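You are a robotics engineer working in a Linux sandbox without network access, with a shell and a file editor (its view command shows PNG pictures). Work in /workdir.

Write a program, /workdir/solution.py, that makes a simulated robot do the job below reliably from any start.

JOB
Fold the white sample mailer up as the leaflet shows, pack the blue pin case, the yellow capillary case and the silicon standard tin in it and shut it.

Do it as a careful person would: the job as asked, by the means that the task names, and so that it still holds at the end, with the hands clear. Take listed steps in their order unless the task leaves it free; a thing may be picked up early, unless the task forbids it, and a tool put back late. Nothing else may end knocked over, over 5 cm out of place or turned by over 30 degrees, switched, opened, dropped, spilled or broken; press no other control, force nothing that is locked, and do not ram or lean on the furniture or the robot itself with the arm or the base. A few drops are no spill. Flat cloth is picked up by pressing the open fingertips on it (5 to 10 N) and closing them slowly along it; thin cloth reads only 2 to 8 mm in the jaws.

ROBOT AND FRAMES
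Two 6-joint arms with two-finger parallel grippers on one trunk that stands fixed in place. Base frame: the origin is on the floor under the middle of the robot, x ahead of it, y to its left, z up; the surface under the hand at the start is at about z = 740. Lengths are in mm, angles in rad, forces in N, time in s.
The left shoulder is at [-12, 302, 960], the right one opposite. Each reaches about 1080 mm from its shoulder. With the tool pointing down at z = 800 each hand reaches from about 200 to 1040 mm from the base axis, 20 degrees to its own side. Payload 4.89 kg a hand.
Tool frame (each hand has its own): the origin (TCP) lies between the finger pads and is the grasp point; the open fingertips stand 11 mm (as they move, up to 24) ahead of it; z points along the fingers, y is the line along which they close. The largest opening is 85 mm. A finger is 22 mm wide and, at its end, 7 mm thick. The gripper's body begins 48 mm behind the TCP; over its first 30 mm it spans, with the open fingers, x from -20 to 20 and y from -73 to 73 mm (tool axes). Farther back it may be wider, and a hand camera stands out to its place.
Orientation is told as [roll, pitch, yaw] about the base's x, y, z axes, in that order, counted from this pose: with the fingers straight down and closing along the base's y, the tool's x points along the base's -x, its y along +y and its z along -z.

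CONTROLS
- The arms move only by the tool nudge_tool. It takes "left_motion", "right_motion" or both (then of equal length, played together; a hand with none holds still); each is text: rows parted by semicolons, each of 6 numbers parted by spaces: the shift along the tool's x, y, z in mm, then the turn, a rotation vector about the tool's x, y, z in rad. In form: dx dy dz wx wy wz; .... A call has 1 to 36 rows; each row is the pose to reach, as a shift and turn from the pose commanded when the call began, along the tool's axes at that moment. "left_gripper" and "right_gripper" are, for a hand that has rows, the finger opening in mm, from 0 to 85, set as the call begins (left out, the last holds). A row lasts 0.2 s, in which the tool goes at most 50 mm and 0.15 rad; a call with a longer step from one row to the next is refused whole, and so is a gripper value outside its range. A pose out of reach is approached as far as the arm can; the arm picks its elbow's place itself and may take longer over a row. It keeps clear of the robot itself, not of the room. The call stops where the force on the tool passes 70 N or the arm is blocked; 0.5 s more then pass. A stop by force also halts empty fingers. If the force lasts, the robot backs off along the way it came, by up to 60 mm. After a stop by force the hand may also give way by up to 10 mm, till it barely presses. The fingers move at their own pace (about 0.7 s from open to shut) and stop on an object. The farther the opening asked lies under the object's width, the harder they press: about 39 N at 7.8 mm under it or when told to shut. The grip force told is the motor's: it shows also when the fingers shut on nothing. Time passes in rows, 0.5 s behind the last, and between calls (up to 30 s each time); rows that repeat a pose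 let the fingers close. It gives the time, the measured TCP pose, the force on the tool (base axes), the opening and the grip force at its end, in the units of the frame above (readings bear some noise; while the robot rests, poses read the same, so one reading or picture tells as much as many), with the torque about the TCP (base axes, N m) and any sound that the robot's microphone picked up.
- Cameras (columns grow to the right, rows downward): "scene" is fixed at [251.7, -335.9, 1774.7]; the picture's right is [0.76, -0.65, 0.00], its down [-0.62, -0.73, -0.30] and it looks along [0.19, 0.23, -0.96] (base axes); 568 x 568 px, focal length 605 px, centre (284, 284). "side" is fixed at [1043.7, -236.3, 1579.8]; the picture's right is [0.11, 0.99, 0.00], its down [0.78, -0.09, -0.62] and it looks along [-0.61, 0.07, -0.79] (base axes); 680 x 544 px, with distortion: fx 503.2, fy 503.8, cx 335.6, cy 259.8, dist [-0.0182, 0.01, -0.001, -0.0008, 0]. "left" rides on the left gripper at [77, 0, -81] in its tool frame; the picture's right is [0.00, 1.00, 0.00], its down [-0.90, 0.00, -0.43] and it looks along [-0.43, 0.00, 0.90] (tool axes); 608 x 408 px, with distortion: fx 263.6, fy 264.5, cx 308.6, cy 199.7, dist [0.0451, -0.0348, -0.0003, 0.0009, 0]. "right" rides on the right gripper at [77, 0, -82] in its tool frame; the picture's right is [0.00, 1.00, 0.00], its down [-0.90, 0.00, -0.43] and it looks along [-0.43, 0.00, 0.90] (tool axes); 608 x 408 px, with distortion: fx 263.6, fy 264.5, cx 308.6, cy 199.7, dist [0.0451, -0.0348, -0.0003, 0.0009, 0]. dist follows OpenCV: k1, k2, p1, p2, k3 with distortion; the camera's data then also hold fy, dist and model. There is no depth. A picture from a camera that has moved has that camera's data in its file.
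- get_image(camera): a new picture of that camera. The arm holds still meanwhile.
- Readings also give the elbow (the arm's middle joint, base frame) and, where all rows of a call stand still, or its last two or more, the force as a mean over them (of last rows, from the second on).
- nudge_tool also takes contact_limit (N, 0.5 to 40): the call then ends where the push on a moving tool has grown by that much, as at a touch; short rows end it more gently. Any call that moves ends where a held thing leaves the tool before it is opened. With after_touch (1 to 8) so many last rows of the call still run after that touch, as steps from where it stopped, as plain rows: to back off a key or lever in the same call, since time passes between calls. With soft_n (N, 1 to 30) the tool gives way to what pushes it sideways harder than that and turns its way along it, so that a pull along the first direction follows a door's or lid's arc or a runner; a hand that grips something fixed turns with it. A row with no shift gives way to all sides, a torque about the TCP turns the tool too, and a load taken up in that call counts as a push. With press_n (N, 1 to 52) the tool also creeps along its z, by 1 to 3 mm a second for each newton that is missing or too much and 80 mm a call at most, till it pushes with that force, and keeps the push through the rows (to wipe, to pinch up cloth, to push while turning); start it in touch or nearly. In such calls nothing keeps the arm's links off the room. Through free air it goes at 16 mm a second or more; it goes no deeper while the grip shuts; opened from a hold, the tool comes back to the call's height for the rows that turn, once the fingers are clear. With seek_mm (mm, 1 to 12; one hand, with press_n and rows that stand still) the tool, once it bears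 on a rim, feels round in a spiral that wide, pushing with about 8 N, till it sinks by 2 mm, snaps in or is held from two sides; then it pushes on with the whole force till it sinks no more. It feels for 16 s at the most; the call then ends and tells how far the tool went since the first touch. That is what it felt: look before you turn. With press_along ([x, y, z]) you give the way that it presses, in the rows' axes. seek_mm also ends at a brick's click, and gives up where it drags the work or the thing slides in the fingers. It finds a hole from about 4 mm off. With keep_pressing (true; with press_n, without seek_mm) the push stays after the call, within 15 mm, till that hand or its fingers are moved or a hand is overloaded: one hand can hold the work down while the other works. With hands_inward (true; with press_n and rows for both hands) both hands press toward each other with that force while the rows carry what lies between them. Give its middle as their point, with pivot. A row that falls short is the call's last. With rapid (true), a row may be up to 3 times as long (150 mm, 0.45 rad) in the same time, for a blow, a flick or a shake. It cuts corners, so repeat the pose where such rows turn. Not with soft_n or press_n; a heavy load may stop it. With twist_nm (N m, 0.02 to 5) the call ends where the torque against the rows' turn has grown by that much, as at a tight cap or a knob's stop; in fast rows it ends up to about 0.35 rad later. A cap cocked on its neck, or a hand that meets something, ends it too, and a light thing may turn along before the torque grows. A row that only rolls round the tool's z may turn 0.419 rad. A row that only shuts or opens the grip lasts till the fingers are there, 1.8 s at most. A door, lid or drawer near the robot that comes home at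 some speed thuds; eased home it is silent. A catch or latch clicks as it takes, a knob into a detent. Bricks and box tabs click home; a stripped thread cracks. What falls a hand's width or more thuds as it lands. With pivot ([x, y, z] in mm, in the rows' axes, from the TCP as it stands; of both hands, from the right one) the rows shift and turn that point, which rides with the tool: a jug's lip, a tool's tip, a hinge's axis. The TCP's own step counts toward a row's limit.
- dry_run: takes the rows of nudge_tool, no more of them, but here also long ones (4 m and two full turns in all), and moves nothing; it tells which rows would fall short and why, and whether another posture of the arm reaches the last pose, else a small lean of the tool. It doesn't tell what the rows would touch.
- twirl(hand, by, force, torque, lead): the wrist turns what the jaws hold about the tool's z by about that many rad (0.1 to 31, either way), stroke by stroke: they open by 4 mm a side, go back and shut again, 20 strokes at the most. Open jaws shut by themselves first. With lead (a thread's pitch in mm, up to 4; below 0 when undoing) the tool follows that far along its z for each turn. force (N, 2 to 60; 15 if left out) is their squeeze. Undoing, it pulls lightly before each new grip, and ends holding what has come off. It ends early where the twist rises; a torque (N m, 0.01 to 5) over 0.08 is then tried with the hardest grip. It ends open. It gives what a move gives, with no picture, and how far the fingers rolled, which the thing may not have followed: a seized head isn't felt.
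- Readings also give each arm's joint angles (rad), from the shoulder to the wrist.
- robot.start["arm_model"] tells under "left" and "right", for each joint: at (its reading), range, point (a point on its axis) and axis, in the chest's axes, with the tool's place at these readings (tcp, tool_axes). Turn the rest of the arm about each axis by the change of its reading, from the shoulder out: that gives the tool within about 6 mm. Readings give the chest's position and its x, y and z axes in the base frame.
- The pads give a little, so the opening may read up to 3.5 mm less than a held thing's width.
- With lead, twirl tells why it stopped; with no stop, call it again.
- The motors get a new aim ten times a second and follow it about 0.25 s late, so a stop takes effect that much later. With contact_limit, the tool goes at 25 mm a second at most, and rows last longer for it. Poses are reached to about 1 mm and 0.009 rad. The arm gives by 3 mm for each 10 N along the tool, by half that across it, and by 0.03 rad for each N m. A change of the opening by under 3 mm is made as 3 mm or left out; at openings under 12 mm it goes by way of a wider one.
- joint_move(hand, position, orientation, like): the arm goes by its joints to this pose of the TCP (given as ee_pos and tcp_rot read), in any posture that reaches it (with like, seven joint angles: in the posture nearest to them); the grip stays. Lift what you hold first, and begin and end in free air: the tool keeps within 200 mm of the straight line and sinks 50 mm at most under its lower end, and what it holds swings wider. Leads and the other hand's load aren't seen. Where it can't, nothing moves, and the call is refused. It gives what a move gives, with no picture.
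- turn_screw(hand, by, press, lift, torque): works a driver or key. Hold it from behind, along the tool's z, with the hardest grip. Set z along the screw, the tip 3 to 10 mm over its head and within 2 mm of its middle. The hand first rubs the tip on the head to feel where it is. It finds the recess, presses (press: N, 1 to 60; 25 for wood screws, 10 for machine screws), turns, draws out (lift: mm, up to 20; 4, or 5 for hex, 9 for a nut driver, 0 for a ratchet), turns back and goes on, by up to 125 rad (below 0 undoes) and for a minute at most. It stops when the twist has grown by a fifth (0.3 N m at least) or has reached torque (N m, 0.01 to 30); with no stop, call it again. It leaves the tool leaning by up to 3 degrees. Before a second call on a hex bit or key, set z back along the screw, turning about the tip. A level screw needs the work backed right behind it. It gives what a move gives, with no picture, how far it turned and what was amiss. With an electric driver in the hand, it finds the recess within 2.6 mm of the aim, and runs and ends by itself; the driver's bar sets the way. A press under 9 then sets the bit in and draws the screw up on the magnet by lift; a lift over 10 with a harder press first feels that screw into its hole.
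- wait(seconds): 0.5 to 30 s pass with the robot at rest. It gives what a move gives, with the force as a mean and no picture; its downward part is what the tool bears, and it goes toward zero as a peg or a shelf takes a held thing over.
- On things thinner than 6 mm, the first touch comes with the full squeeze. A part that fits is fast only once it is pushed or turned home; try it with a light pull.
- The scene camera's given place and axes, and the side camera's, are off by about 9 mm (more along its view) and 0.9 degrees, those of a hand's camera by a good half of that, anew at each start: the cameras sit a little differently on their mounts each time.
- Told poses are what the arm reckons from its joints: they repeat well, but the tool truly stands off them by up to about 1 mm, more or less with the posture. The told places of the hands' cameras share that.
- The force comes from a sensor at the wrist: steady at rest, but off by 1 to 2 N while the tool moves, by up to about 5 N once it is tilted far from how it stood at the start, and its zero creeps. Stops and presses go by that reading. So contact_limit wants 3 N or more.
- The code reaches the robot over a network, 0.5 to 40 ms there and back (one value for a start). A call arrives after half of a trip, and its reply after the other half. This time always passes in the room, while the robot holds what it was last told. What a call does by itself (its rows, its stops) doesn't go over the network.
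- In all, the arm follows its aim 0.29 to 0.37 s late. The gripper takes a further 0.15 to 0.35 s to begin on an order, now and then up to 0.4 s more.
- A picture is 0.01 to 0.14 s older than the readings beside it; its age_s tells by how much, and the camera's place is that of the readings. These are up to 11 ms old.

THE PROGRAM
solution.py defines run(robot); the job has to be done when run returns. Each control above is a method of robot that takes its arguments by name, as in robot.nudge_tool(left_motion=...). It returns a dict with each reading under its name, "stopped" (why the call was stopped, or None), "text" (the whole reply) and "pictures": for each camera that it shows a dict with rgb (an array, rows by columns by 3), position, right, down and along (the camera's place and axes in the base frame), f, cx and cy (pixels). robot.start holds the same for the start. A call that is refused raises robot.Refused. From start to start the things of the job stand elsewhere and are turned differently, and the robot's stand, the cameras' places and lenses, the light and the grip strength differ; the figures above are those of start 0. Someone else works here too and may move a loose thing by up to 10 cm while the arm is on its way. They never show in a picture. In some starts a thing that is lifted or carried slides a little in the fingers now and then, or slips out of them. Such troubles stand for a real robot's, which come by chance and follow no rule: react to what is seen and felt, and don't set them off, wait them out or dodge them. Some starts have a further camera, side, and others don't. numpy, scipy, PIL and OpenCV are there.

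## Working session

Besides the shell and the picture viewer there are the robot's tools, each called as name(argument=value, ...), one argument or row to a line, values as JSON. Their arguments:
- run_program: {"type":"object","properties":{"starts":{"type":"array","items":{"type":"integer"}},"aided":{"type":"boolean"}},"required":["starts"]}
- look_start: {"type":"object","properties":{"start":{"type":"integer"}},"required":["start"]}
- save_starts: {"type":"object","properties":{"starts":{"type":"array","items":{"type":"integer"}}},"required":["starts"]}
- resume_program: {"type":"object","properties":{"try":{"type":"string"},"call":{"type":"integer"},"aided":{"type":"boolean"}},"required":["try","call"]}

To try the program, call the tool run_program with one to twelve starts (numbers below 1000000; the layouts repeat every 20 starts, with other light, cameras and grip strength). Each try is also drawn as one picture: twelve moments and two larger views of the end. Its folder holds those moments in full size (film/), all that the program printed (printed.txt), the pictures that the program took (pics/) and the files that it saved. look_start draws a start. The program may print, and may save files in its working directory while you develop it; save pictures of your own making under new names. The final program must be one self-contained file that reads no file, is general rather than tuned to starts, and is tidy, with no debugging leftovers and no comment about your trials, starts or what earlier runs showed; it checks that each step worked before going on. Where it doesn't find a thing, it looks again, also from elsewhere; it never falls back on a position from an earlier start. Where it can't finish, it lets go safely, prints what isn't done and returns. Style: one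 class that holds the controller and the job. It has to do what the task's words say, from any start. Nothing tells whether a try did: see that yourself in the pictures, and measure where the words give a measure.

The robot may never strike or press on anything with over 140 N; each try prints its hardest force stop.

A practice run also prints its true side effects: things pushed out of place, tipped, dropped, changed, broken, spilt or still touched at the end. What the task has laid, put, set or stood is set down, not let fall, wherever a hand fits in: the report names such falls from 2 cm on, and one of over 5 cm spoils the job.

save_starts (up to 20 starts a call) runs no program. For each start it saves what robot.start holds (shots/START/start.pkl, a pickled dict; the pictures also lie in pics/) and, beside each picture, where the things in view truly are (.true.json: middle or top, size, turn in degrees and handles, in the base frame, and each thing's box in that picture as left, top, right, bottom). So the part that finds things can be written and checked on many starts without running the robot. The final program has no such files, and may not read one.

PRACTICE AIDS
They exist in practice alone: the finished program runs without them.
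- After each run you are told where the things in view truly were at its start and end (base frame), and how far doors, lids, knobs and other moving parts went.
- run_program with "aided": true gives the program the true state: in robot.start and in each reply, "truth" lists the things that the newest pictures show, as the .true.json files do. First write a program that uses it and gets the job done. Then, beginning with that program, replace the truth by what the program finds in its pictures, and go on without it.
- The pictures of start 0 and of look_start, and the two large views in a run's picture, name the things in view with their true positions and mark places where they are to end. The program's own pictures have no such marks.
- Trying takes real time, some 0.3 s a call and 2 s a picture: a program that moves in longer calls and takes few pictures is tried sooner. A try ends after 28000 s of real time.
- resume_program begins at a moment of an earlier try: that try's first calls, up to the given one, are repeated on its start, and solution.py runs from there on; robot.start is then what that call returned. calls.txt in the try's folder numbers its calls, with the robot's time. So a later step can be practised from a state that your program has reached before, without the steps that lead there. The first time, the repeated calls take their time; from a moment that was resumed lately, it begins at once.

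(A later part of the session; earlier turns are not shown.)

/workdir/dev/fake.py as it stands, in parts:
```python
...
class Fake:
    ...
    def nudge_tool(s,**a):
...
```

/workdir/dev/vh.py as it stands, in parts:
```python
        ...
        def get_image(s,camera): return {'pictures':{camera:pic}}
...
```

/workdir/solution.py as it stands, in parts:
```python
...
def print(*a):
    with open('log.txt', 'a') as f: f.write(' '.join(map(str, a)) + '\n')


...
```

```bash
cd /workdir; cat src/b_vision.py; ls dev; cat dev/build.py
```

```text
# ---------------------------------------------------------------- finding edges in pictures

def make_view(picture, hand):
    """A picture freed of distortion, with its camera and the derivatives by which edges are found."""
    lens = np.array([[picture['f'], 0, picture['cx']], [0, picture.get('fy', picture['f']), picture['cy']], [0, 0, 1]])
    rgb = cv2.undistort(np.ascontiguousarray(picture['rgb']), lens, np.array(picture.get('dist', np.zeros(5)), float))
    log = np.log(rgb.astype(np.float32) + 10)
    log -= np.median(log[log.mean(2) >= np.median(log.mean(2))], 0)
    light = cv2.GaussianBlur(log.mean(2), (0, 0), 0.8)
    warmth = cv2.GaussianBlur(log[..., 0] - log[..., 2], (0, 0), 1.2)
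    black = ((light < np.percentile(light, 70) - 0.75) & (np.abs(warmth) < 0.45)).astype(np.uint8)
    dark, void = (cv2.dilate(mask.astype(np.uint8), np.ones((9, 9))) > 0
                  for mask in (cv2.morphologyEx(black, cv2.MORPH_OPEN, np.ones((7, 7))), rgb.max(2) == 0))

    def derive(image, *orders):
        return [cv2.Sobel(image, -1, dx, dy) / (8 if dx + dy == 1 else 4) for dx, dy in orders]
    return SimpleNamespace(
        hand=hand, lens=lens, log=log, dark=dark, shown=1 - void.astype(np.float32),
        slopes=np.dstack(derive(light, (1, 0), (0, 1)) + derive(1.5 * warmth, (1, 0), (0, 1))),
        bends=np.dstack(derive(light, (2, 0), (1, 1), (0, 2))), position=np.array(picture['position'], float),
        axes=np.array([picture['right'], picture['down'], picture['along']], float))


def mounted(view, mount):
    """A view's camera, corrected by its mount's shift (mm), turn (degrees) and zoom (per cent)."""
    zoom = np.diag([1 + mount[6] / 100, 1 + mount[6] / 100, 1])
    return SimpleNamespace(place=view.position + mount[:3] @ view.axes, matrix=view.lens @ zoom @ turn(mount[3:6], 1) @ view.axes)


def pixels(camera, points):
    seen = (points - camera.place) @ camera.matrix.T
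    return seen[..., :2] / np.maximum(seen[..., 2:], 1)


def covered(view, centres, radius):
    """The part of a view that balls round the centres would cover."""
    mask = np.zeros(view.shown.shape, np.uint8)
    for centre in centres:
        depth = (centre - view.camera.place) @ view.axes[2]
        if depth > 60:
            cv2.circle(mask, pixels(view.camera, centre).astype(int).tolist(), int(view.lens[0, 0] * radius / depth), 1, -1)
    return mask > 0


def sample(image, uv):
    uv = np.ascontiguousarray(np.clip(uv, -9, 9999), np.float32)
    return cv2.remap(image, uv.reshape(len(uv), -1, 2), None, cv2.INTER_LINEAR).reshape(uv.shape[:-1] + image.shape[2:])


def step_strength(slopes, nx, ny):
    """How sharply light and warmth change along the direction (nx, ny)."""
    lx, ly, wx, wy = np.moveaxis(slopes, -1, 0)
    return np.maximum(np.hypot(lx * nx + ly * ny, wx * nx + wy * ny) - 0.7 * np.abs(lx * ny - ly * nx), 0)


def line_strength(bends, nx, ny):
    """How strong a dark line runs across the direction (nx, ny)."""
    xx, xy, yy = np.moveaxis(bends, -1, 0)
    return np.maximum(0.6 * (xx * nx * nx + 2 * xy * nx * ny + yy * ny * ny), 0)


def clearness(strength):
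    return strength ** 2 / (strength ** 2 + 0.02 ** 2)


def edge_normals(camera, points, along):
    """The normals in the picture of edges through the points; zero for an edge that is seen end on."""
    normal = (pixels(camera, points + along) - pixels(camera, points))[:, ::-1] * [1, -1]
    length = np.linalg.norm(normal, axis=1, keepdims=True)
    return normal / np.maximum(length, 1e-6) * (length > 0.2)


def mailer_marks(state, camera):
    """The points of the mailer's edges that it turns to a camera. Cut edges show as dark lines, the others as steps."""
    spins, shifts = frames(state)
    spin = spins[EDGES.panel]
    points = np.einsum('nij,nj->ni', spin, EDGES.point) + shifts[EDGES.panel]
    out, face, ray = np.einsum('nij,nj->ni', spin, EDGES.out), spin[:, :, 2], camera.place - points
    ray /= np.linalg.norm(ray, axis=1, keepdims=True)
    normal = edge_normals(camera, points, np.cross(out, face))
    thickness = np.abs(((pixels(camera, points + CARD * face) - pixels(camera, points)) * normal).sum(1))
    line = (EDGES.kind == SLOT) | (EDGES.kind == CUT) & ((ray * out).sum(1) > 0) & (thickness > 1.1)
    shown = normal.any(1) & ((EDGES.kind < 0) | (np.abs([state.get(name, 0) for name in NAMES])[EDGES.kind] > 35))
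    for index, (_, _, outline) in enumerate(PANELS.values()):
        start, way = (points - shifts[index]) @ spins[index], ray @ spins[index]
        reach = -start[:, 2] / np.where(np.abs(way[:, 2]) < 1e-6, 1e-6, way[:, 2])
        shown &= ~((reach > 2) & (EDGES.panel != index) & within(outline, start + reach[:, None] * way, 1.5))
    local = (EDGES.point + (~line * np.sign((ray * face).sum(1)))[:, None] * CARD / 2 * UP)[shown]
    panel = EDGES.panel[shown]

    def place(state):
        spins, shifts = frames(state)
        return np.einsum('nij,nj->ni', spins[panel], local) + shifts[panel]
    return SimpleNamespace(place=place, normal=normal[shown], line=line[shown])


def item_marks(item, state, camera):
    """The points of a case's outline as a camera sees it, or of the tin's top edge, since its bright side hardly shows."""
    rim, out = dots(item.outline, 3.0)
    spin, middle = turn(UP, state['heading']), np.array([state['x'], state['y'], state['top']])
    near = (((camera.place - middle) @ spin - rim) * out).sum(1, keepdims=True) > 0
    local = rim - 0.4 * out - (near & (not item.round)) * (THICK * UP + 0.7 * out)

    def place(state):
        return local @ turn(UP, state['heading']).T + [state['x'], state['y'], state['top']]
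    return SimpleNamespace(place=place, normal=edge_normals(camera, place(state), np.cross(out, UP) @ spin.T),
                           line=np.zeros(len(local), bool))


def match(view, camera, marks, state, reach):
    """Looks along the marks' normals for edges: where these lie, how clear they are, and which marks the view shows."""
    uv = pixels(camera, marks.place(state))
    offsets = np.arange(-reach - 0.5, reach + 0.6, 0.5)
    scan, (nx, ny) = uv[:, None] + offsets[:, None] * marks.normal[:, None], marks.normal.T[..., None]
    strength = sample(view.shown, scan) * np.where(marks.line[:, None], line_strength(sample(view.bends, scan), nx, ny),
                                                   step_strength(sample(view.slopes, scan), nx, ny))
    before, here, after, offsets = strength[:, :-2], strength[:, 1:-1], strength[:, 2:], offsets[1:-1]
    peak = clearness(here) * ((here > before) & (here >= after))
    best = np.arange(len(uv)), np.argmax(peak * here ** 0.3 * np.exp(-0.5 * (offsets / reach) ** 2), axis=1)
    vertex = 0.25 * (after - before)[best] / np.maximum((2 * here - before - after)[best], 1e-6)
    offset, shown = offsets[best[1]] + np.clip(vertex, -0.25, 0.25), sample(view.shown, uv) > 0.9
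    return SimpleNamespace(uv=uv + offset[:, None] * marks.normal, offset=offset, clear=peak[best] * shown, shown=shown)


def support(model, state, views, reach=1.5):
    """How many marks of a model the views show, and how many of these lie on clear edges."""
    found = [match(view, view.camera, model(state, view.camera), state, reach) for view in views]
    return (sum(one.shown.sum() for one in found),
            sum((one.clear * np.exp(-0.5 * (one.offset / reach) ** 2)).sum() for one in found))


def merit(model, state, views, reach=2.5):
    shown, met = support(model, state, views, reach)
    return met - 0.4 * shown


def agreement(model, state, views):
    shown, met = support(model, state, views)
    return met / (shown + 5)


def fit(model, state, free, views, reaches, mounts=None):
    """Moves the free values of a state till the model lies on the views' edges. Mounts, if given, are corrected too."""
    hands = list(mounts or {})
    prior = np.r_[[state[name] for name in free], np.zeros(7 * len(hands))]
    spread = np.r_[[5 if name in PANELS else 10 for name in free], [6, 6, 6, 0.7, 0.7, 0.7, 0.3] * len(hands)]
    values = np.concatenate([prior[:len(free)]] + [mounts[hand] for hand in hands])

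    def unpack(values):
        trial = dict(zip(hands, values[len(free):].reshape(-1, 7)))
        return {**state, **dict(zip(free, values))}, [mounted(view, trial[view.hand]) if hands else view.camera for view in views]

    for reach in reaches:
        now, cameras = unpack(values)
        marks = [model(now, camera) for camera in cameras]
        found = [match(view, camera, one, now, reach) for view, camera, one in zip(views, cameras, marks)]

        def misfit(values):
            trial, cameras = unpack(values)
            off = np.concatenate([edges.clear * ((pixels(camera, one.place(trial)) - edges.uv) * one.normal).sum(1)
                                  for camera, one, edges in zip(cameras, marks, found)])
            softened = np.sign(off) * reach / 4 * np.sqrt(np.log1p((4 * off / reach) ** 2))
            return np.r_[(values - prior) / spread, softened]
        values = least_squares(misfit, values, x_scale=spread, max_nfev=12).x
    if hands:
        mounts.update(zip(hands, values[len(free):].reshape(-1, 7)))
        for view in views:
            view.camera = mounted(view, mounts[view.hand])
    return unpack(values)[0]


def search(model, state, views, span, step, angles, count):
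    """The best few places of a model within a span of where the state has it, turned by any of the angles."""
    steps = np.arange(-span, span + 0.1, step)
    shifts = np.stack(np.meshgrid(steps, steps, [0.0], indexing='ij'), -1).reshape(-1, 3)
    scores = np.zeros((len(angles), len(shifts)), np.float32)
    for view in views:
        height, width = view.shown.shape
        maps = []
        for angle in np.arange(12) * np.pi / 12:
            clear = cv2.dilate(clearness(step_strength(view.slopes, np.cos(angle), np.sin(angle))).astype(np.float32), np.ones((5, 5)))
            maps.append(np.pad((cv2.GaussianBlur(clear, (0, 0), 2) - cv2.GaussianBlur(clear, (0, 0), 14)) * view.shown, 1))
        maps, moved = np.array(maps), (shifts @ view.camera.matrix.T).astype(np.float32)
        for score, angle in zip(scores, angles):
            turned = {**state, 'heading': state['heading'] + angle}
            marks = model(turned, view.camera)
            some = slice(None, None, 1 + len(marks.normal) // 250)
            seen = ((marks.place(turned)[some] - view.camera.place) @ view.camera.matrix.T).astype(np.float32)[:, None] + moved
            u, v = np.moveaxis(seen[..., :2] / np.maximum(seen[..., 2:], 1), -1, 0) + 1.5
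            way = np.round(np.arctan2(marks.normal[some, 1], marks.normal[some, 0]) * 12 / np.pi).astype(int) % 12
            score += maps[way[:, None], np.clip(v, 0, height + 1).astype(int), np.clip(u, 0, width + 1).astype(int)].mean(0)
    scores = scores.reshape(len(angles), len(steps), len(steps))
    peaks = np.argwhere(scores == maximum_filter(scores, 5))
    return [{**state, 'heading': state['heading'] + angles[k], 'x': state['x'] + steps[i], 'y': state['y'] + steps[j]}
            for k, i, j in peaks[np.argsort(-scores[tuple(peaks.T)])[:count]]]


def measure_mailer(state, views, creases):
    """The mailer near a state as the views show it. The given creases may have any angle."""
    creases = [name for name in state if name in creases]
    state = fit(mailer_marks, state, POSE, views, (8, 5))
    for reaches in ((4, 3), (3, 2)):
        for crease in creases:
            state = max([state] + [{**state, **shape} for shape in shapes(crease)], key=lambda trial: merit(mailer_marks, trial, views))
        state = fit(mailer_marks, state, POSE + creases, views, reaches)
    return state


def coloured_places(item, view, top):
    """The middles and long axes of patches that have an item's colour and size, if they are at the height top."""
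    tinted = item.tint(*np.moveaxis(cv2.GaussianBlur(view.log, (0, 0), 0.7), -1, 0)).astype(np.uint8)
    count, labels = cv2.connectedComponents(cv2.morphologyEx(tinted, cv2.MORPH_CLOSE, np.ones((5, 5))))
    for label in range(1, count):
        rows, columns = np.nonzero(labels == label)
        rays = np.column_stack([columns, rows, np.ones(len(rows))]) @ np.linalg.inv(view.camera.matrix).T
        falls = np.maximum(-rays[:, 2], 1e-3)
        depths = (view.camera.place[2] - top + THICK / 4) / falls
        (x, y), (length, width), angle = cv2.minAreaRect((view.camera.place + depths[:, None] * rays)[:, :2].astype(np.float32))
        if item.patch[0] < ((depths / view.lens[0, 0]) ** 2 / falls).sum() < item.patch[1] and 200 < x < 850 and abs(y) < 700:
            yield {'x': x, 'y': y, 'top': top, 'heading': angle + 90 * (width > length)}


def has_colour(item, state, view):
    """Whether a view shows an item's bright label, and its tint: as a stripe on the tin, all round the top of a case."""
    grid = np.stack(np.meshgrid(np.arange(-49, 50), np.arange(-25, 26), [0]), -1).reshape(-1, 3)
    top = grid[within(item.outline, grid, -1)]
    colours = sample(view.log, pixels(view.camera, top @ turn(UP, state['heading']).T + [state['x'], state['y'], state['top']]))
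    tinted = item.tint(*colours.T)
    coloured = tinted.mean() > 0.025 if item.round else tinted[~within(item.outline, top, -4)].mean() > 0.55
    return coloured and np.percentile(colours.mean(1), 75) > -0.3


def find_item(item, views, expected=None, top=ITEM_TOP):
    """The item as the best of the views shows it, or None. It is sought where its colour shows and where it is expected."""
    model, free, found = partial(item_marks, item), ['x', 'y', 'top'] + ['heading'] * (not item.round), []
    for view in views:
        trials = [{**expected, 'top': top}] if expected else []
        for patch in coloured_places(item, view, top):
            trials += [patch] + search(model, patch, [view], 27, 3, [0] if item.round else np.arange(-15, 16, 3), 5)
        for trial in trials:
            trial = fit(model, trial, free, [view], (4, 3, 2))
            if agreement(model, trial, [view]) > (0.6 if item.round else 0.7) and has_colour(item, trial, view):
                found.append((merit(model, trial, [view], 1.5) - 0.5 * abs(trial['top'] - top), trial))
    return max(found, key=lambda pair: pair[0])[1] if found else None


def bare_table(state, views):
    """A function that tells how far points lie inside the bare part of the table, from views of the flat blank."""
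    corner, pitch = np.array([100.0, -600.0]), 4.0
    grid = np.dstack([corner + pitch * np.moveaxis(np.mgrid[:180, :300], 0, -1), np.full((180, 300), TABLE)])
    local = (grid - [state['x'], state['y'], TABLE]) @ turn(UP, state['heading'])
    under, around = (np.any([within(outline, local, margin) for _, _, outline in PANELS.values()], 0) for margin in (6, 25))
    votes, looks = np.zeros(under.shape), np.zeros(under.shape)
    for view in views:
        uv = pixels(view.camera, grid)
        shown, colour = sample(view.shown, uv) > 0.9, sample(cv2.GaussianBlur(view.log, (0, 0), 1.5), uv)
        if (shown & around & ~under).any():
            colour = colour - np.median(colour[shown & around & ~under], 0)
            votes += shown & (np.abs(colour[..., 0] - colour[..., 2]) < 0.06) & (np.abs(colour.mean(2)) < 0.4)
            looks += shown
    bare = cv2.medianBlur((under | (votes > 0.4 * looks)).astype(np.uint8), 3)
    room = pitch * (distance_transform_edt(np.pad(bare, 1))[1:-1, 1:-1] - distance_transform_edt(1 - bare) - bare + 0.5)

    def room_at(points):
        index = np.clip(np.round((points - corner) / pitch).astype(int), 0, np.array(room.shape) - 1)
        return room[index[..., 0], index[..., 1]]
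    return room_at
base.py
brief.sh
build.py
core.py
data.py
devrun.py
elbow.py
fake.py
fake2.py
geo.py
itemfalse.py
itemset.pkl
itemset.py
itemshow.py
itemtest.py
lg.sh
mk.sh
opt.py
room.py
sheet.py
smoke.py
src_044
src_052
steps.py
t1.py
t2.py
t3.py
t4.py
t5.py
tools.py
vh.py
vision.py
vt.py
wrap.py
"""build.py final | dev [ck=RUN:CALL] [watch=a,b] [stop=key,key]"""
import sys,glob,zlib,base64,re
src=''.join(open('/workdir/src/'+f).read() for f in ('a_model.py','b_vision.py','c_job.py'))
if sys.argv[1]=='dev':
    o=dict(a.split('=',1) for a in sys.argv[2:]); res={}
    for ck in filter(None,o.get('ck','').split(',')):
        run,c=ck.split(':'); d=glob.glob('/workdir/runs/%s*'%run)[0]
        res=base64.b64encode(zlib.compress(open('%s/ck%03d.pkl'%(d,int(c)),'rb').read())).decode()
    w=open('/workdir/dev/wrap.py').read().replace("RESUME.get(round(float(robot.start['clock']), 1)) if RESUME else None","RESUME")
    src+=w+'\nRESUME=%r\nWATCH=%r\nSTOP=%r\n'%(res or None,o.get('watch','').split(',') if o.get('watch') else [],o.get('stop','').split(','))+(open(o['extra']).read() if 'extra' in o else '')
open('/workdir/solution.py','w').write(src); compile(src,'solution.py','exec'); print('built',len(src.split('\n')))
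```

```bash
cd /workdir; cat dev/wrap.py; cat dev/lg.sh dev/brief.sh; ls runs/056_start111 | head -60; grep -n "^==" runs/056_start111/log.txt
```

```text
# ================================================================ dev only
import pickle, zlib, base64, time, traceback, builtins
np.set_printoptions(suppress=True, precision=1, linewidth=200)


def print(*a):
    with open('log.txt', 'a') as f: f.write(' '.join(map(str, a)) + '\n')


ABBR = {n: ''.join(w[0] for w in n.split()[:-1]) + n.split()[-1][:3].title() for n in NAMES[1:]}
TRUE = {'front': 'front wall', 'back': 'back wall', 'lid': 'lid', 'tuck': 'tuck flap'}
for _s in HAND.values():
    TRUE.update({f'{_s} {a}': f'{_s} {b}' for a, b in (('back ear', 'back ear'), ('front ear', 'front ear'), ('wing', 'lid wing'), ('wall', 'outer wall'), ('ridge', 'wall top'), ('liner', 'inner wall'))})


class Ear:
    def __init__(self, robot, calls): self.r = robot; self.start = robot.start; self.Refused = robot.Refused; self.calls = calls; self.T = {}; self.clock = robot.start.get('clock', 0)
    def __getattr__(self, name):
        def call(**k):
            reply = getattr(self.r, name)(**k); self.calls += 1; self.clock = reply.get('clock', self.clock)
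            for t in reply.get('truth') or []: self.T[t['name'].replace('white sample mailer', 'M')] = dict(t, when=self.calls)
            odd = [l for l in reply.get('text', '').split('\n') if l.strip() and not l.startswith(('left_', 'right_', 'chest', 'clock', 'stops so far')) and 'joints allow' not in l and 'as was asked' not in l]
            if odd and name != 'get_image': print('     > c%d' % self.calls, ' | '.join(odd)[:200])
            return reply
        return call


class Dev(MailerPacker):
    def __init__(self, robot, resume=None, watch=()):
        if resume and 'left_ee_pos' not in robot.start: robot.start.update(pickle.loads(zlib.decompress(base64.b64decode(resume)))['now'])
        super().__init__(Ear(robot, 0)); self.finished = set(); self.watch = watch; self.resumed = bool(resume); self.stack = []
        if resume:
            d = pickle.loads(zlib.decompress(base64.b64decode(resume)))
            self.robot.calls = d['calls']; self.state, self.mounts, self.loose, self.place, self.finished, room = (d[k] for k in ('state', 'mounts', 'loose', 'place', 'finished', 'room'))
            self.room = room; self.state.setdefault('tipped', 0.0)
            self.room_at = lambda P: room[tuple(np.moveaxis(np.clip(np.round((P - [100, -600]) / 4).astype(int), 0, np.array(room.shape) - 1), -1, 0))].astype(float)

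    def tag(self): return 'c%d t%.0f' % (self.robot.calls, self.robot.clock)

    def checkpoint(self):
        pickle.dump(dict(now={k: v for k, v in self.now.items() if k.startswith(('left_', 'right_'))}, calls=self.robot.calls, state=self.state, mounts=self.mounts, loose=self.loose, place=self.place, finished=self.finished, room=self.room), open('ck%03d.pkl' % self.robot.calls, 'wb'))

    def truth(self, back=2):
        T = {k: v for k, v in self.robot.T.items() if v['when'] > self.robot.calls - back}
        t = {n: T['M ' + TRUE[n]]['now'] for n in TRUE if 'now' in T.get('M ' + TRUE[n], {})}
        if 'M' in T: t.update(x=T['M']['centre'][0], y=T['M']['centre'][1], heading=(T['M']['yaw'] + 270) % 360 - 180)
        return t

    def report(self, what, views):
        s, t = self.state, self.truth()
        show = lambda n, tol: ('%.0f' % s[n]) + ('(%.0f)' % t[n] if n in t and abs(t[n] - s[n]) > tol else '')
        print('  %s %s a%.2f' % (what, self.tag(), agreement(mailer_marks, s, views)), *[show(n, 1.5) for n in POSE],
              *['%s=%s' % (ABBR[n], show(n, 3)) for n in NAMES[1:] if n in self.creases or what == 'OBS' and n in t and abs(s[n] - t[n]) > 9], 'TIPPED %.0f' % s['tipped'] if s['tipped'] > 2 else '')

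    def look(self, side):
        view = super().look(side); self.last = getattr(self, 'last', [None])[-1:] + [view]
        pickle.dump(dict(state=self.state, mounts=self.mounts, loose=self.loose, side=side, other=self.measured(-side), truth=self.truth(1),
                         things={k: v for k, v in self.robot.T.items() if v['when'] == self.robot.calls}), open('v%03d.pkl' % self.robot.calls, 'wb'))
        return view

    def survey(self):
        if self.resumed: return
        super().survey(); self.creases = ()
        self.room = np.clip(self.room_at(np.array([100., -600]) + 4 * np.moveaxis(np.mgrid[:180, :300], 0, -1)), -100, 100).astype(np.int8)
        self.report('OBS', self.last[-1:]); print('  mounts', *[np.round(m, 1) for m in self.mounts.values()])

    def observe(self):
        self.creases = self.loose
        try: super().observe()
        finally: self.report('OBS', self.last)

    def glance(self, side):
        self.creases = ()
        try: super().glance(side)
        finally: self.report('gl' + HAND[side][0], self.last[-1:])

    def choose_place(self):
        if self.place is not None: return self.place
        p = super().choose_place(); print('  place', p); return p

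    def key(self, act): return act.__name__ if not isinstance(act, partial) else '%s %s' % (act.func.__name__, getattr(act.args[0], 'name', act.args[0]))

    def fold(self, act, *a):
        if self.key(act) not in self.finished: super().fold(act, *a)

    def achieve(self, act, done, creases):
        key = self.key(act)
        if key in self.finished: return
        if key in getattr(self, 'stop', ()): raise SystemExit
        def logged():
            print('== %s %s' % (key, self.tag())); self.checkpoint(); act()
        super().achieve(logged, done, creases); self.finished.add(key)

    def slide(self):
        print('== slide', self.tag()); self.checkpoint(); super().slide()

    def drive(self, paths, opening=None, step=40.0, **options):
        import sys
        f, names = sys._getframe(1), []
        while f and len(names) < 5: names.append(f.f_code.co_name); f = f.f_back
        try: return super().drive(paths, opening, step, **options)
        finally:
            side = next(iter(paths)); F = self.reading(side, 'ft_force') @ self.axes
            who = next((n for n in names if n not in ('move', 'travel', 'follow', 'push', 'grip', 'drive')), '')
            if who in self.watch or 'press_n' in options and who in ('press_down', 'hold_wall') or 'contact_limit' in options and who != 'raise_front_wall' or np.linalg.norm(F) > 12 and 'press_n' not in options:
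                t = ''
                if who in self.watch:
                    self.robot.get_image(camera='scene'); t = ' '.join('%s=%.0f' % (ABBR.get(k, k), v) for k, v in self.truth(1).items() if k in POSE or abs(v) > 3)
                print('     %s %s c%d F' % (who, HAND[side][0], self.robot.calls), np.round(F), 'tip', np.round(self.where(side, tip(float(self.reading(side, 'grip_width'))))), 'w%.0f' % self.reading(side, 'grip_width'), t)


_find_item = find_item
def find_item(item, views, *a):
    f = _find_item(item, views, *a); t = JOB.robot.T.get(item.name)
    print('  item', item.name[:6], JOB.tag(), f and np.round([f['x'], f['y'], f['top'], f['heading']], 1), f and 'a%.2f' % max(agreement(partial(item_marks, item), f, [v]) for v in views), t and (t['centre'], t['yaw'], t['tilt']))
    return f


def run(robot):
    global JOB
    JOB = Dev(robot, RESUME.get(round(float(robot.start['clock']), 1)) if RESUME else None, WATCH); JOB.stop = STOP
    try: JOB.run()
    except SystemExit: pass
    except Exception: print(traceback.format_exc())
    print('END', JOB.tag())
#!/bin/bash
# lg.sh RUN [pattern]: compact logs
for d in /workdir/runs/$1*; do echo "## $(basename $d)"; grep -E "${2:-.}" $d/log.txt | cut -c1-${3:-210}; done
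#!/bin/bash
for d in /workdir/runs/$1*; do echo "## $(basename $d) $(grep -c '^==' $d/log.txt) steps"; python3 - $d/log.txt <<'PY'
import sys,re
L=open(sys.argv[1]).read().split('\n'); last=''; key=None; obs=''
for l in L:
    if l.startswith('=='):
        k=re.sub(r' c\d+ t\d+','',l)
        if k==key: print('  ',obs[:150]); print(l[:60],'(again)')
        key=k; last=l; continue
    if l.startswith('  OBS'): obs=l
    m=re.match(r'  (gl.|OBS) c\d+ t\d+ a(\S+)',l)
    odd = (m and float(m[2])<0.52) or l.startswith(('Trying','Not done','The mailer','END','Traceback','  File')) or 'Error' in l or (l.startswith('     >') and 'left the tool' not in l and 'click' not in l) or (l.startswith('  item') and 'None None' in l)
    f=re.search(r'F \[(.*?)\]',l)
    if f and 'press_down' not in l and 'hold_wall' not in l and sum(float(x)**2 for x in f[1].split())>24**2: odd=True
    if m and any(abs(int(a)-int(b))>3 for a,b in re.findall(r' (-?\d+)\((-?\d+)\)',l)): odd=True
    if odd: print('   [%s]'%last[3:28].split(' c')[0], l.strip()[:150])
PY
done
calls.txt
ck022.pkl
ck044.pkl
ck060.pkl
ck076.pkl
ck091.pkl
ck101.pkl
ck121.pkl
ck141.pkl
ck154.pkl
ck183.pkl
ck196.pkl
ck224.pkl
ck238.pkl
ck264.pkl
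ck284.pkl
ck304.pkl
ck327.pkl
ck350.pkl
ck365.pkl
ck380.pkl
ck397.pkl
film
film.png
log.txt
pics
printed.txt
solution.py
v002.pkl
v003.pkl
v006.pkl
v008.pkl
v010.pkl
v012.pkl
v015.pkl
v017.pkl
v019.pkl
v021.pkl
v025.pkl
v029.pkl
v043.pkl
v044.pkl
v047.pkl
v051.pkl
v059.pkl
v060.pkl
v062.pkl
v075.pkl
v076.pkl
v079.pkl
v082.pkl
v090.pkl
v091.pkl
v093.pkl
v100.pkl
v101.pkl
v103.pkl
v106.pkl
v112.pkl
v120.pkl
3:== raise_front_wall c22 t37
8:== fold_front_wall c44 t77
13:== raise_back_wall c60 t114
17:== fold_back_wall c76 t153
24:== slide c91 t195
27:== fold_ears -1 c101 t218
35:== fold_ears 1 c121 t270
43:== raise_side_wall -1 c141 t322
46:== fold_side_wall -1 c154 t361
55:== raise_side_wall 1 c183 t431
58:== fold_side_wall 1 c196 t473
68:== open_lid c224 t537
74:== pack silicon standard tin c238 t569
84:== pack blue pin case c264 t626
96:== pack blue pin case c284 t666
108:== pack blue pin case c304 t706
118:== pack yellow capillary case c327 t752
128:== fold_wing 1 c350 t800
134:== fold_wing -1 c365 t825
140:== fold_tuck c380 t860
146:== shut_lid c397 t901
```

```bash
cd /workdir; sed -n 74,118p runs/056_start111/log.txt | cut -c1-260; sed -n 264,290p runs/056_start111/calls.txt | cut -c1-200
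```

```text
== pack silicon standard tin c238 t569
  item silico c240 t569 [485.5 353.3 771.3  17.6] a0.83 ([487.0, 356.0, 756.0], 18.0, 0)
  item silico c242 t578 [486.8 356.7 767.6  17.9] a0.82 ([487.0, 356.0, 756.0], 18.0, 0)
     pick_up l c243 F [ 1.  1. -0.] tip [ 56. 358.  55.] w62 
  item silico c244 t584 [486.6 356.5 765.7  17.6] a0.77 ([487.0, 356.0, 756.0], 18.0, 0)
     take l c245 F [ 1.  1. -0.] tip [ 57. 357.   9.] w62 
  glr c250 t596 a0.65 445 -3 3 
     pack l c252 F [1. 1. 1.] tip [18. 10.  9.] w42 
  OBS c261 t615 a0.67 446(444) -1 2 Fro=90 Bac=91 Lid=-25 
  item silico c263 t623 [461.1  42.3 766.2  25.9] a0.85 ([461.0, 43.0, 751.0], 25.0, 0)
== pack blue pin case c264 t626
  item blue p c266 t626 [ 338.  -323.7  761.    81.9] a0.94 ([336.0, -324.0, 756.0], 82.0, 0)
  item blue p c268 t630 [ 337.1 -322.3  760.7   81.8] a0.93 ([336.0, -324.0, 756.0], 82.0, 0)
     pick_up r c269 F [-1. -0.  0.] tip [-123. -326.   48.] w70 
  item blue p c270 t636 [ 337.1 -322.5  762.    81.8] a0.91 ([336.0, -324.0, 756.0], 82.0, 0)
     take r c271 F [-1. -0.  1.] tip [-124. -326.    8.] w70 
     > c274 stopped in row 8 (right hand): the held thing left the tool; the commanded pose is now the measured one
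Trying again: stopped in row 8 (right hand): the held thing left the tool; the commanded pose is now the measured one.
     withdraw r c275 F [-1. -0.  0.] tip [-124. -326.  221.] w45 
  OBS c278 t651 a0.66 446(444) -2 2 Fro=90 Bac=90 Lid=-24 
  item blue p c280 t659 None None ([334.0, -324.0, 756.0], 78.0, 0)
  item blue p c283 t664 None None ([334.0, -324.0, 756.0], 78.0, 0)
== pack blue pin case c284 t666
  item blue p c286 t666 [ 335.9 -324.1  760.6   78.3] a0.94 ([334.0, -324.0, 756.0], 78.0, 0)
  item blue p c288 t670 [ 335.4 -322.4  760.1   78.3] a0.92 ([334.0, -324.0, 756.0], 78.0, 0)
     pick_up r c289 F [-1. -0.  0.] tip [-126. -325.   48.] w70 
  item blue p c290 t676 [ 335.3 -323.   762.2   78.2] a0.92 ([334.0, -324.0, 756.0], 78.0, 0)
     take r c291 F [-1. -1.  1.] tip [-127. -325.    8.] w70 
     > c294 stopped in row 6 (right hand): the held thing left the tool; the commanded pose is now the measured one
Trying again: stopped in row 6 (right hand): the held thing left the tool; the commanded pose is now the measured one.
     withdraw r c295 F [-1. -0. -0.] tip [-126. -327.  178.] w45 
  OBS c298 t690 a0.66 446(444) -2 2 Fro=90 Bac=90 Lid=-24 
  item blue p c300 t699 None None ([334.0, -328.0, 756.0], 84.0, 0)
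  item blue p c303 t703 None None ([334.0, -328.0, 756.0], 84.0, 0)
== pack blue pin case c304 t706
  item blue p c306 t706 [ 336.1 -328.8  760.8   83.6] a0.93 ([334.0, -328.0, 756.0], 84.0, 0)
  item blue p c308 t710 [ 335.2 -326.5  758.8   83.5] a0.92 ([334.0, -328.0, 756.0], 84.0, 0)
     pick_up r c309 F [-1.  1.  0.] tip [-126. -330.   47.] w71 
  item blue p c310 t716 [ 335.  -327.6  761.9   83.6] a0.92 ([334.0, -328.0, 756.0], 84.0, 0)
     take r c311 F [-1.  1.  1.] tip [-126. -331.    8.] w71 
  gll c316 t728 a0.68 446(444) -1 2 
     pack r c318 F [-2.  0. -0.] tip [ -7. -11.  12.] w50 
  OBS c324 t741 a0.67 446(444) -1 2 Fro=90 Bac=90 Lid=-24 
  item blue p c326 t749 [450.  -11.6 757.6   2.8] a0.94 ([448.0, -12.0, 751.0], 3.0, 0)
== pack yellow capillary case c327 t752
264 626.1 s nudge_tool
265 626.1 s get_image
266 626.1 s get_image
267 629.8 s nudge_tool
268 629.8 s get_image
269 635.6 s nudge_tool
270 635.6 s get_image
271 639.6 s nudge_tool
272 640.6 s nudge_tool
273 642.6 s nudge_tool
274 644.7 s nudge_tool
275 647.5 s nudge_tool
276 650.9 s nudge_tool
277 650.9 s get_image
278 650.9 s get_image
279 659.2 s nudge_tool
280 659.2 s get_image
281 661.7 s nudge_tool
282 663.9 s nudge_tool
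283 663.9 s get_image
284 666.4 s nudge_tool
285 666.4 s get_image
286 666.5 s get_image
287 670.0 s nudge_tool
288 670.0 s get_image
289 675.8 s nudge_tool
290 675.8 s get_image
```

```bash
cd /workdir; ls runs/056_start111/film runs/056_start111/pics | head -30; cat runs/056_start111/printed.txt | head; cat > /tmp/probe.py <<'E'
import numpy as np
def run(robot):
    s = robot.start
    def show(tag, r):
        t = [(x['name'][:9], x['centre'], x['yaw'], x['tilt']) for x in (r.get('truth') or []) if 'blue' in x['name']]
        print(tag, r.get('clock'), r.get('right_ee_pos'), r.get('right_grip_width'), r.get('right_grasp_force'), r.get('right_ft_force'), r.get('stopped'), t)
    show('start', s)
    show('pic', robot.get_image(camera='scene'))
    for k in range(8):
        r = robot.nudge_tool(right_motion='0 0 -20 0 0 0')
        show('lift', r); show('pic', robot.get_image(camera='scene'))
        if r['stopped']: print(r['text'][:400]); break
E
cp /tmp/probe.py solution.py
```

```text
runs/056_start111/film:
00_0s.png
01_37s.png
02_62s.png
03_104s.png
04_138s.png
05_215s.png
06_279s.png
07_399s.png
08_499s.png
09_699s.png
10_819s.png
11_943s.png

runs/056_start111/pics:
000_left.json
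000_left.png
000_right.json
000_right.png
000_scene.json
000_scene.png
000_side.json
000_side.png
002_left.json
002_left.png
003_right.json
003_right.png
007_left.json
007_left.png
010_left.json
```

resume_program(
  try="056_start111",
  call=273,
  aided=true,
)

```text
start 111: the program ran to its end; ended at 647 s after 11 calls; force stops 0; side effects: mailer pins was dropped, not set down; blue pin case was let fall 8 cm into its place; picture: runs/057_start111/film.png
truly, at the start (base frame, mm): white sample mailer middle [372.0, 21.0, 741.0], turned -86.0 degrees; blue pin case middle [336.0, -324.0, 756.0], turned 82.0 degrees; white sample mailer inside top [376.0, 21.0, 743.0], turned -86.0 degrees; yellow capillary case middle [415.0, -335.0, 756.0], turned 82.0 degrees; silicon standard tin middle [487.0, 356.0, 756.0], turned 18.0 degrees; white sample mailer tuck flap middle [621.0, 41.0, 741.0], turned to -0.0 degrees (shut 90.0, open 0.0); white sample mailer left lid wing middle [533.0, 136.0, 741.0], turned to 0.0 degrees (shut 90.0, open 0.0); white sample mailer lid middle [541.0, 34.0, 741.0], turned to -0.0 degrees (shut 90.0, open 0.0); lint-free cloth middle [616.0, -548.0, 851.0], its own corners [[711.0, -612.0, 851.0], [681.0, -458.0, 852.0], [526.0, -486.0, 853.0], [557.0, -640.0, 851.0]], 100% lying open; white sample mailer left back ear middle [448.0, 135.0, 741.0], turned to 0.0 degrees (shut 90.0, open 0.0); mailer leaflet middle [773.0, -106.0, 873.0], turned -90.0 degrees; white sample mailer back wall middle [458.0, 28.0, 741.0], turned to -0.0 degrees (shut 90.0, open 0.0); white sample mailer right lid wing middle [549.0, -67.0, 741.0], turned to 0.0 degrees (shut 90.0, open 0.0); dispatch board middle [380.0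, -330.0, 744.0], turned 82.0 degrees; blue lab t-shirt middle [777.0, 388.0, 788.0], its own corners (two of the hem, then the upper outer ends) [[769.0, 482.0, 748.0], [797.0, 378.0, 746.0], [648.0, 468.0, 756.0], [837.0, 458.0, 745.0]], the middle of its top edge [745.0, 277.0, 748.0], 12% lying open; laundry basket middle [755.0, 380.0, 785.0], turned 180.0 degrees
truly, at the end (base frame, mm): white sample mailer middle [444.0, -2.0, 741.0], turned -88.0 degrees; blue pin case middle [335.0, -324.0, 756.0], turned 89.0 degrees; white sample mailer inside top [448.0, -2.0, 743.0], turned -88.0 degrees; yellow capillary case middle [415.0, -335.0, 756.0], turned 82.0 degrees; silicon standard tin middle [461.0, 43.0, 751.0], turned 25.0 degrees; dispatch board middle [380.0, -330.0, 744.0], turned 82.0 degrees; white sample mailer left lid wing middle [512.0, 103.0, 855.0], turned to -0.1 degrees (shut 90.0, open 0.0); white sample mailer right front ear middle [419.0, -88.0, 774.0], turned to 89.5 degrees (shut 90.0, open 0.0); white sample mailer right wall top middle [447.0, -87.0, 809.0], turned to 93.7 degrees (shut 90.0, open 0.0); white sample mailer right outer wall middle [447.0, -90.0, 776.0], turned to 89.6 degrees (shut 90.0, open 0.0); white sample mailer right inner wall middle [447.0, -83.0, 776.0], turned to 85.7 degrees (shut 90.0, open 0.0); white sample mailer left wall top middle [440.0, 83.0, 809.0], turned to 93.7 degrees (shut 90.0, open 0.0); white sample mailer tuck flap middle [548.0, 2.0, 929.0], turned to -1.5 degrees (shut 90.0, open 0.0); white sample mailer right back ear middle [476.0, -86.0, 774.0], turned to 89.4 degrees (shut 90.0, open 0.0); white sample mailer right lid wing middle [520.0, -101.0, 855.0], turned to -1.3 degrees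 (shut 90.0, open 0.0); white sample mailer left outer wall middle [440.0, 87.0, 776.0], turned to 89.6 degrees (shut 90.0, open 0.0)
truly, parts that move: white sample mailer tuck flap turns from 90 (shut) to 0 (open) degrees: -0 at the start, -4.4 to 0.1 on the way, -1.5 at the end; white sample mailer left lid wing turns from 90 (shut) to 0 (open) degrees: 0 at the start, -0.1 to 0 on the way, -0.1 at the end; white sample mailer lid turns from 90 (shut) to 0 (open) degrees: -0 at the start, -49.1 to 1 on the way, -22.4 at the end; white sample mailer left back ear turns from 90 (shut) to 0 (open) degrees: 0 at the start, -11 to 154.1 on the way, 89.5 at the end; white sample mailer back wall turns from 90 (shut) to 0 (open) degrees: -0 at the start, -0 to 141.5 on the way, 89.2 at the end; white sample mailer right lid wing turns from 90 (shut) to 0 (open) degrees: 0 at the start, -1.3 to 1.4 on the way, -1.3 at the end; white sample mailer left inner wall turns from 90 (shut) to 0 (open) degrees: -0 at the start, -0 to 109.2 on the way, 85.6 at the end; white sample mailer right inner wall turns from 90 (shut) to 0 (open) degrees: -0 at the start, -0 to 102.1 on the way, 85.7 at the end
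start 642.6 [336.0, -332.3, 772.8] 50.0 17.4 [-0.8, -0.2, 0.0] None [('blue pin ', [337.0, -324.0, 756.0], 82.0, 0)]
pic None None None None None None [('blue pin ', [337.0, -324.0, 756.0], 82.0, 0)]
lift 643.5 [335.2, -332.1, 792.9] 50.0 18.0 [-1.2, -0.2, -0.5] None [('blue pin ', [336.0, -324.0, 776.0], 82.0, 0)]
pic None None None None None None [('blue pin ', [336.0, -324.0, 776.0], 82.0, 0)]
lift 644.4 [335.5, -332.1, 812.9] 50.0 17.7 [-0.9, 0.3, -0.5] None [('blue pin ', [336.0, -324.0, 797.0], 82.0, 0)]
pic None None None None None None [('blue pin ', [336.0, -324.0, 797.0], 82.0, 0)]
lift 645.2 [335.4, -332.0, 833.0] 50.0 17.3 [-1.2, 0.0, -0.7] None [('blue pin ', [336.0, -324.0, 817.0], 82.0, 0)]
pic None None None None None None [('blue pin ', [336.0, -324.0, 817.0], 82.0, 0)]
lift 646.0 [335.1, -332.3, 853.1] 50.0 1.1 [-1.4, -0.4, -0.1] None [('blue pin ', [335.0, -323.0, 759.0], 84.0, 1)]
pic None None None None None None [('blue pin ', [335.0, -323.0, 761.0], 85.0, 9)]
lift 646.6 [335.2, -332.2, 858.2] 45.1 0.0 [-1.3, -0.5, -0.2] stopped in row 1 (right hand): the held thing left the tool; the commanded pose is now the measured one [('blue pin ', [335.0, -324.0, 756.0], 89.0, 0)]
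pic None None None None None None [('blue pin ', [335.0, -324.0, 756.0], 89.0, 0)]
clock: 646.6
left_ee_pos: [415.6, 229.0, 1054.2]
left_tcp_rot: [0.002, -0.005, 0.0]
left_ft_force: [0.3, 0.8, -1.2]
left_ft_torque: [-0.12, 0.02, 0.01]
left_grip_width: 14.9
left_grasp_force: 0.1
left_joint angles: [0.157, -0.248, 0.0, 2.014, 1.77, 1.574, 0.157]
left_elbow: [-44.1, 429.1, 1372.0]
right_ee_pos: [335.2, -332.2, 858.2]
right_tcp_rot: [0.002, 0.002, 1.428]
right_ft_force: [-1.3, -0.5,
```

```bash
cd /workdir; grep -l "== pack" runs/*/log.txt | wc -l; grep -H "Trying again" runs/04*/log.txt runs/05*/log.txt | cut -c1-170; for d in runs/*/log.txt; do n=$(grep -c "^== pack" $d); [ $n -gt 0 ] && echo -n "$(basename $(dirname $d)):$n "; done
```

```text
14
runs/040_start13/log.txt:Trying again: stopped in row 5 (right hand): the force on the tool passed its limit at 70 N (the readings are from after the stop); the commanded
runs/040_start13/log.txt:Trying again: the front wall did not come up.
runs/040_start13/log.txt:Trying again: the left hand did not get to its place.
runs/040_start13/log.txt:Trying again: the left hand did not get to its place.
runs/040_start7/log.txt:Trying again: the back wall did not come up.
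runs/041_start13/log.txt:Trying again: the flap's edge slipped off the fingertip.
runs/041_start13/log.txt:Trying again: stopped in row 5 (right hand): the force on the tool passed its limit at 70 N (the readings are from after the stop); the commanded
runs/041_start13/log.txt:Trying again: the silicon standard tin is not where it was.
runs/041_start13/log.txt:Trying again: the silicon standard tin is not where it was.
runs/041_start13/log.txt:Trying again: the silicon standard tin is not where it was.
runs/041_start13/log.txt:Trying again: the silicon standard tin is not where it was.
runs/041_start13/log.txt:Trying again: the silicon standard tin is not where it was.
runs/043_start13/log.txt:Trying again: the yellow capillary case is not where it was.
runs/044_start0/log.txt:Trying again: the flap's edge slipped off the fingertip.
runs/044_start0/log.txt:Trying again: the flap's edge slipped off the fingertip.
runs/044_start0/log.txt:Trying again: the flap's edge slipped off the fingertip.
runs/044_start0/log.txt:Trying again: the flap's edge slipped off the fingertip.
runs/044_start0/log.txt:Trying again: stopped in row 4 (right hand): the force on the tool passed its limit at 70 N (the readings are from after the stop); the commanded 
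runs/044_start0/log.txt:Trying again: the yellow capillary case was not found.
runs/044_start0/log.txt:Trying again: the yellow capillary case was not found.
runs/044_start0/log.txt:Trying again: the yellow capillary case was not found.
runs/044_start0/log.txt:Trying again: the yellow capillary case was not found.
runs/044_start0/log.txt:Trying again: the yellow capillary case was not found.
runs/044_start15/log.txt:Trying again: the flap's edge slipped off the fingertip.
runs/044_start15/log.txt:Trying again: the flap's edge slipped off the fingertip.
runs/044_start15/log.txt:Trying again: the flap's edge slipped off the fingertip.
runs/044_start15/log.txt:Trying again: the flap's edge slipped off the fingertip.
runs/044_start15/log.txt:Trying again: the flap's edge slipped off the fingertip.
runs/044_start15/log.txt:Trying again: the flap's edge slipped off the fingertip.
runs/044_start15/log.txt:Trying again: the flap's edge slipped off the fingertip.
runs/044_start15/log.txt:Trying again: the flap's edge slipped off the fingertip.
runs/044_start15/log.txt:Trying again: the flap's edge slipped off the fingertip.
runs/044_start15/log.txt:Trying again: stopped in row 6 (right hand): the force on the tool passed its limit at 70 N (the readings are from after the stop); the commanded
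runs/044_start16/log.txt:Trying again: the left hand did not get to its place.
runs/044_start16/log.txt:Trying again: the left hand did not get to its place.
runs/044_start16/log.txt:Trying again: the left hand did not get to its place.
runs/044_start16/log.txt:Trying again: the left hand did not get to its place.
runs/044_start16/log.txt:Trying again: the left hand did not get to its place.
runs/044_start16/log.txt:Trying again: the left hand did not get to its place.
runs/044_start19/log.txt:Trying again: the flap's edge slipped off the fingertip.
runs/044_start19/log.txt:Trying again: the fingertip missed the flap's edge.
runs/044_start19/log.txt:Trying again: the fingertip missed the flap's edge.
runs/044_start19/log.txt:Trying again: the flap's edge slipped off the fingertip.
runs/044_start19/log.txt:Trying again: the flap's edge slipped off the fingertip.
runs/044_start19/log.txt:Trying again: stopped in row 5 (left hand): the force on the tool passed its limit at 70 N (the readings are from after the stop); the commanded 
runs/044_start2/log.txt:Trying again: stopped in row 4 (right hand): the force on the tool passed its limit at 70 N (the readings are from after the stop); the commanded 
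runs/044_start2/log.txt:Trying again: stopped in row 3 (right hand): the force on the tool passed its limit at 70 N (the readings are from after the stop); the commanded 
runs/044_start2/log.txt:Trying again: the flap's edge slipped off the fingertip.
runs/044_start2/log.txt:Trying again: the flap's edge slipped off the fingertip.
runs/044_start2/log.txt:Trying again: the flap's edge slipped off the fingertip.
runs/044_start2/log.txt:Trying again: the blue pin case is not between the fingers.
runs/044_start2/log.txt:Trying again: the blue pin case is not between the fingers.
runs/044_start2/log.txt:Trying again: the blue pin case is not between the fingers.
runs/044_start2/log.txt:Trying again: the blue pin case has slipped from the fingers.
runs/044_start2/log.txt:Trying again: the blue pin case has slipped from the fingers.
runs/044_start2/log.txt:Trying again: the blue pin case has slipped from the fingers.
runs/044_start4/log.txt:Trying again: stopped in row 3 (left hand): the force on the tool passed its limit at 70 N (the readings are from after the stop); the commanded p
runs/044_start4/log.txt:Trying again: the flap's edge slipped off the fingertip.
runs/044_start4/log.txt:Trying again: the flap's edge slipped off the fingertip.
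runs/044_start4/log.txt:Trying again: the flap's edge slipped off the fingertip.
runs/044_start4/log.txt:Trying again: the flap's edge slipped off the fingertip.
runs/044_start4/log.txt:Trying again: the flap's edge slipped off the fingertip.
runs/044_start4/log.txt:Trying again: the flap's edge slipped off the fingertip.
runs/044_start4/log.txt:Trying again: the flap's edge slipped off the fingertip.
runs/044_start4/log.txt:Trying again: stopped in row 10 (left hand): the force on the tool passed its limit at 70 N (the readings are from after the stop); the commanded 
runs/044_start4/log.txt:Trying again: the flap's edge slipped off the fingertip.
runs/044_start4/log.txt:Trying again: the flap's edge slipped off the fingertip.
runs/044_start4/log.txt:Trying again: the flap's edge slipped off the fingertip.
runs/044_start4/log.txt:Trying again: the flap's edge slipped off the fingertip.
runs/044_start4/log.txt:Trying again: the flap's edge slipped off the fingertip.
runs/044_start4/log.txt:Trying again: the flap's edge slipped off the fingertip.
runs/045_start13/log.txt:Trying again: the left hand did not get to its place.
runs/045_start13/log.txt:Trying again: the left hand did not get to its place.
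runs/045_start13/log.txt:Trying again: the left hand did not get to its place.
runs/045_start13/log.txt:Trying again: the left hand did not get to its place.
runs/045_start13/log.txt:Trying again: the left hand did not get to its place.
runs/045_start13/log.txt:Trying again: the left hand did not get to its place.
runs/045_start16/log.txt:Trying again: the front wall is not between the fingers.
runs/045_start16/log.txt:Trying again: the front wall is not between the fingers.
runs/045_start16/log.txt:Trying again: the front wall is not between the fingers.
runs/045_start16/log.txt:Trying again: the front wall is not between the fingers.
runs/048_start11/log.txt:Trying again: the flap has caught on something.
runs/048_start11/log.txt:Trying again: the flap has caught on something.
runs/048_start11/log.txt:Trying again: the flap has caught on something.
runs/048_start11/log.txt:Trying again: the flap has caught on something.
runs/048_start11/log.txt:Trying again: the flap has caught on something.
runs/048_start11/log.txt:Trying again: the flap has caught on something.
runs/048_start15/log.txt:Trying again: the front wall's edge slipped off the fingertip.
runs/048_start15/log.txt:Trying again: the flap has caught on something.
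runs/048_start15/log.txt:Trying again: the flap has caught on something.
runs/048_start15/log.txt:Trying again: the flap has caught on something.
runs/048_start15/log.txt:Trying again: the flap has caught on something.
runs/048_start15/log.txt:Trying again: the flap has caught on something.
runs/048_start15/log.txt:Trying again: the flap has caught on something.
runs/048_start19/log.txt:Trying again: the flap has caught on something.
runs/048_start19/log.txt:Trying again: the flap has caught on something.
runs/048_start19/log.txt:Trying again: the mailer is not where it was.
runs/048_start19/log.txt:Trying again: the mailer is not where it was.
runs/048_start2/log.txt:Trying again: the flap has caught on something.
runs/048_start2/log.txt:Trying again: the flap has caught on something.
runs/048_start2/log.txt:Trying again: the flap has caught on something.
runs/048_start2/log.txt:Trying again: the flap has caught on something.
runs/048_start2/log.txt:Trying again: the flap has caught on something.
runs/048_start2/log.txt:Trying again: the flap has caught on something.
runs/051_start0/log.txt:Trying again: the right hand did not get to its place.
runs/051_start0/log.txt:Trying again: the right hand did not get to its place.
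runs/051_start0/log.txt:Trying again: the left hand did not get to its place.
runs/051_start15/log.txt:Trying again: the front wall's edge slipped off the fingertip.
runs/051_start15/log.txt:Trying again: the front wall's edge slipped off the fingertip.
runs/051_start15/log.txt:Trying again: the right hand did not get to its place.
runs/051_start15/log.txt:Trying again: the right hand did not get to its place.
runs/051_start15/log.txt:Trying again: stopped in row 6 (right hand): the force on the tool passed its limit at 73 N (the readings are from after the stop); the commanded
runs/051_start15/log.txt:Trying again: stopped in row 7 (right hand): the force on the tool passed its limit at 71 N (the readings are from after the stop); the commanded
runs/051_start15/log.txt:Trying again: stopped in row 6 (right hand): the force on the tool passed its limit at 78 N (the readings are from after the stop); the commanded
runs/051_start19/log.txt:Trying again: the right hand did not get to its place.
runs/051_start19/log.txt:Trying again: the left hand did not get to its place.
runs/051_start19/log.txt:Trying again: the left hand did not get to its place.
runs/051_start2/log.txt:Trying again: the right hand did not get to its place.
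runs/051_start2/log.txt:Trying again: something was in the way to the blue pin case.
runs/056_start111/log.txt:Trying again: stopped in row 8 (right hand): the held thing left the tool; the commanded pose is now the measured one.
runs/056_start111/log.txt:Trying again: stopped in row 6 (right hand): the held thing left the tool; the commanded pose is now the measured one.
041_start13:6 043_start13:4 044_start0:8 044_start2:7 044_start4:3 051_start0:3 051_start19:3 051_start2:4 056_start101:3 056_start103:3 056_start107:3 056_start108:3 056_start111:5 056_start118:3 
```

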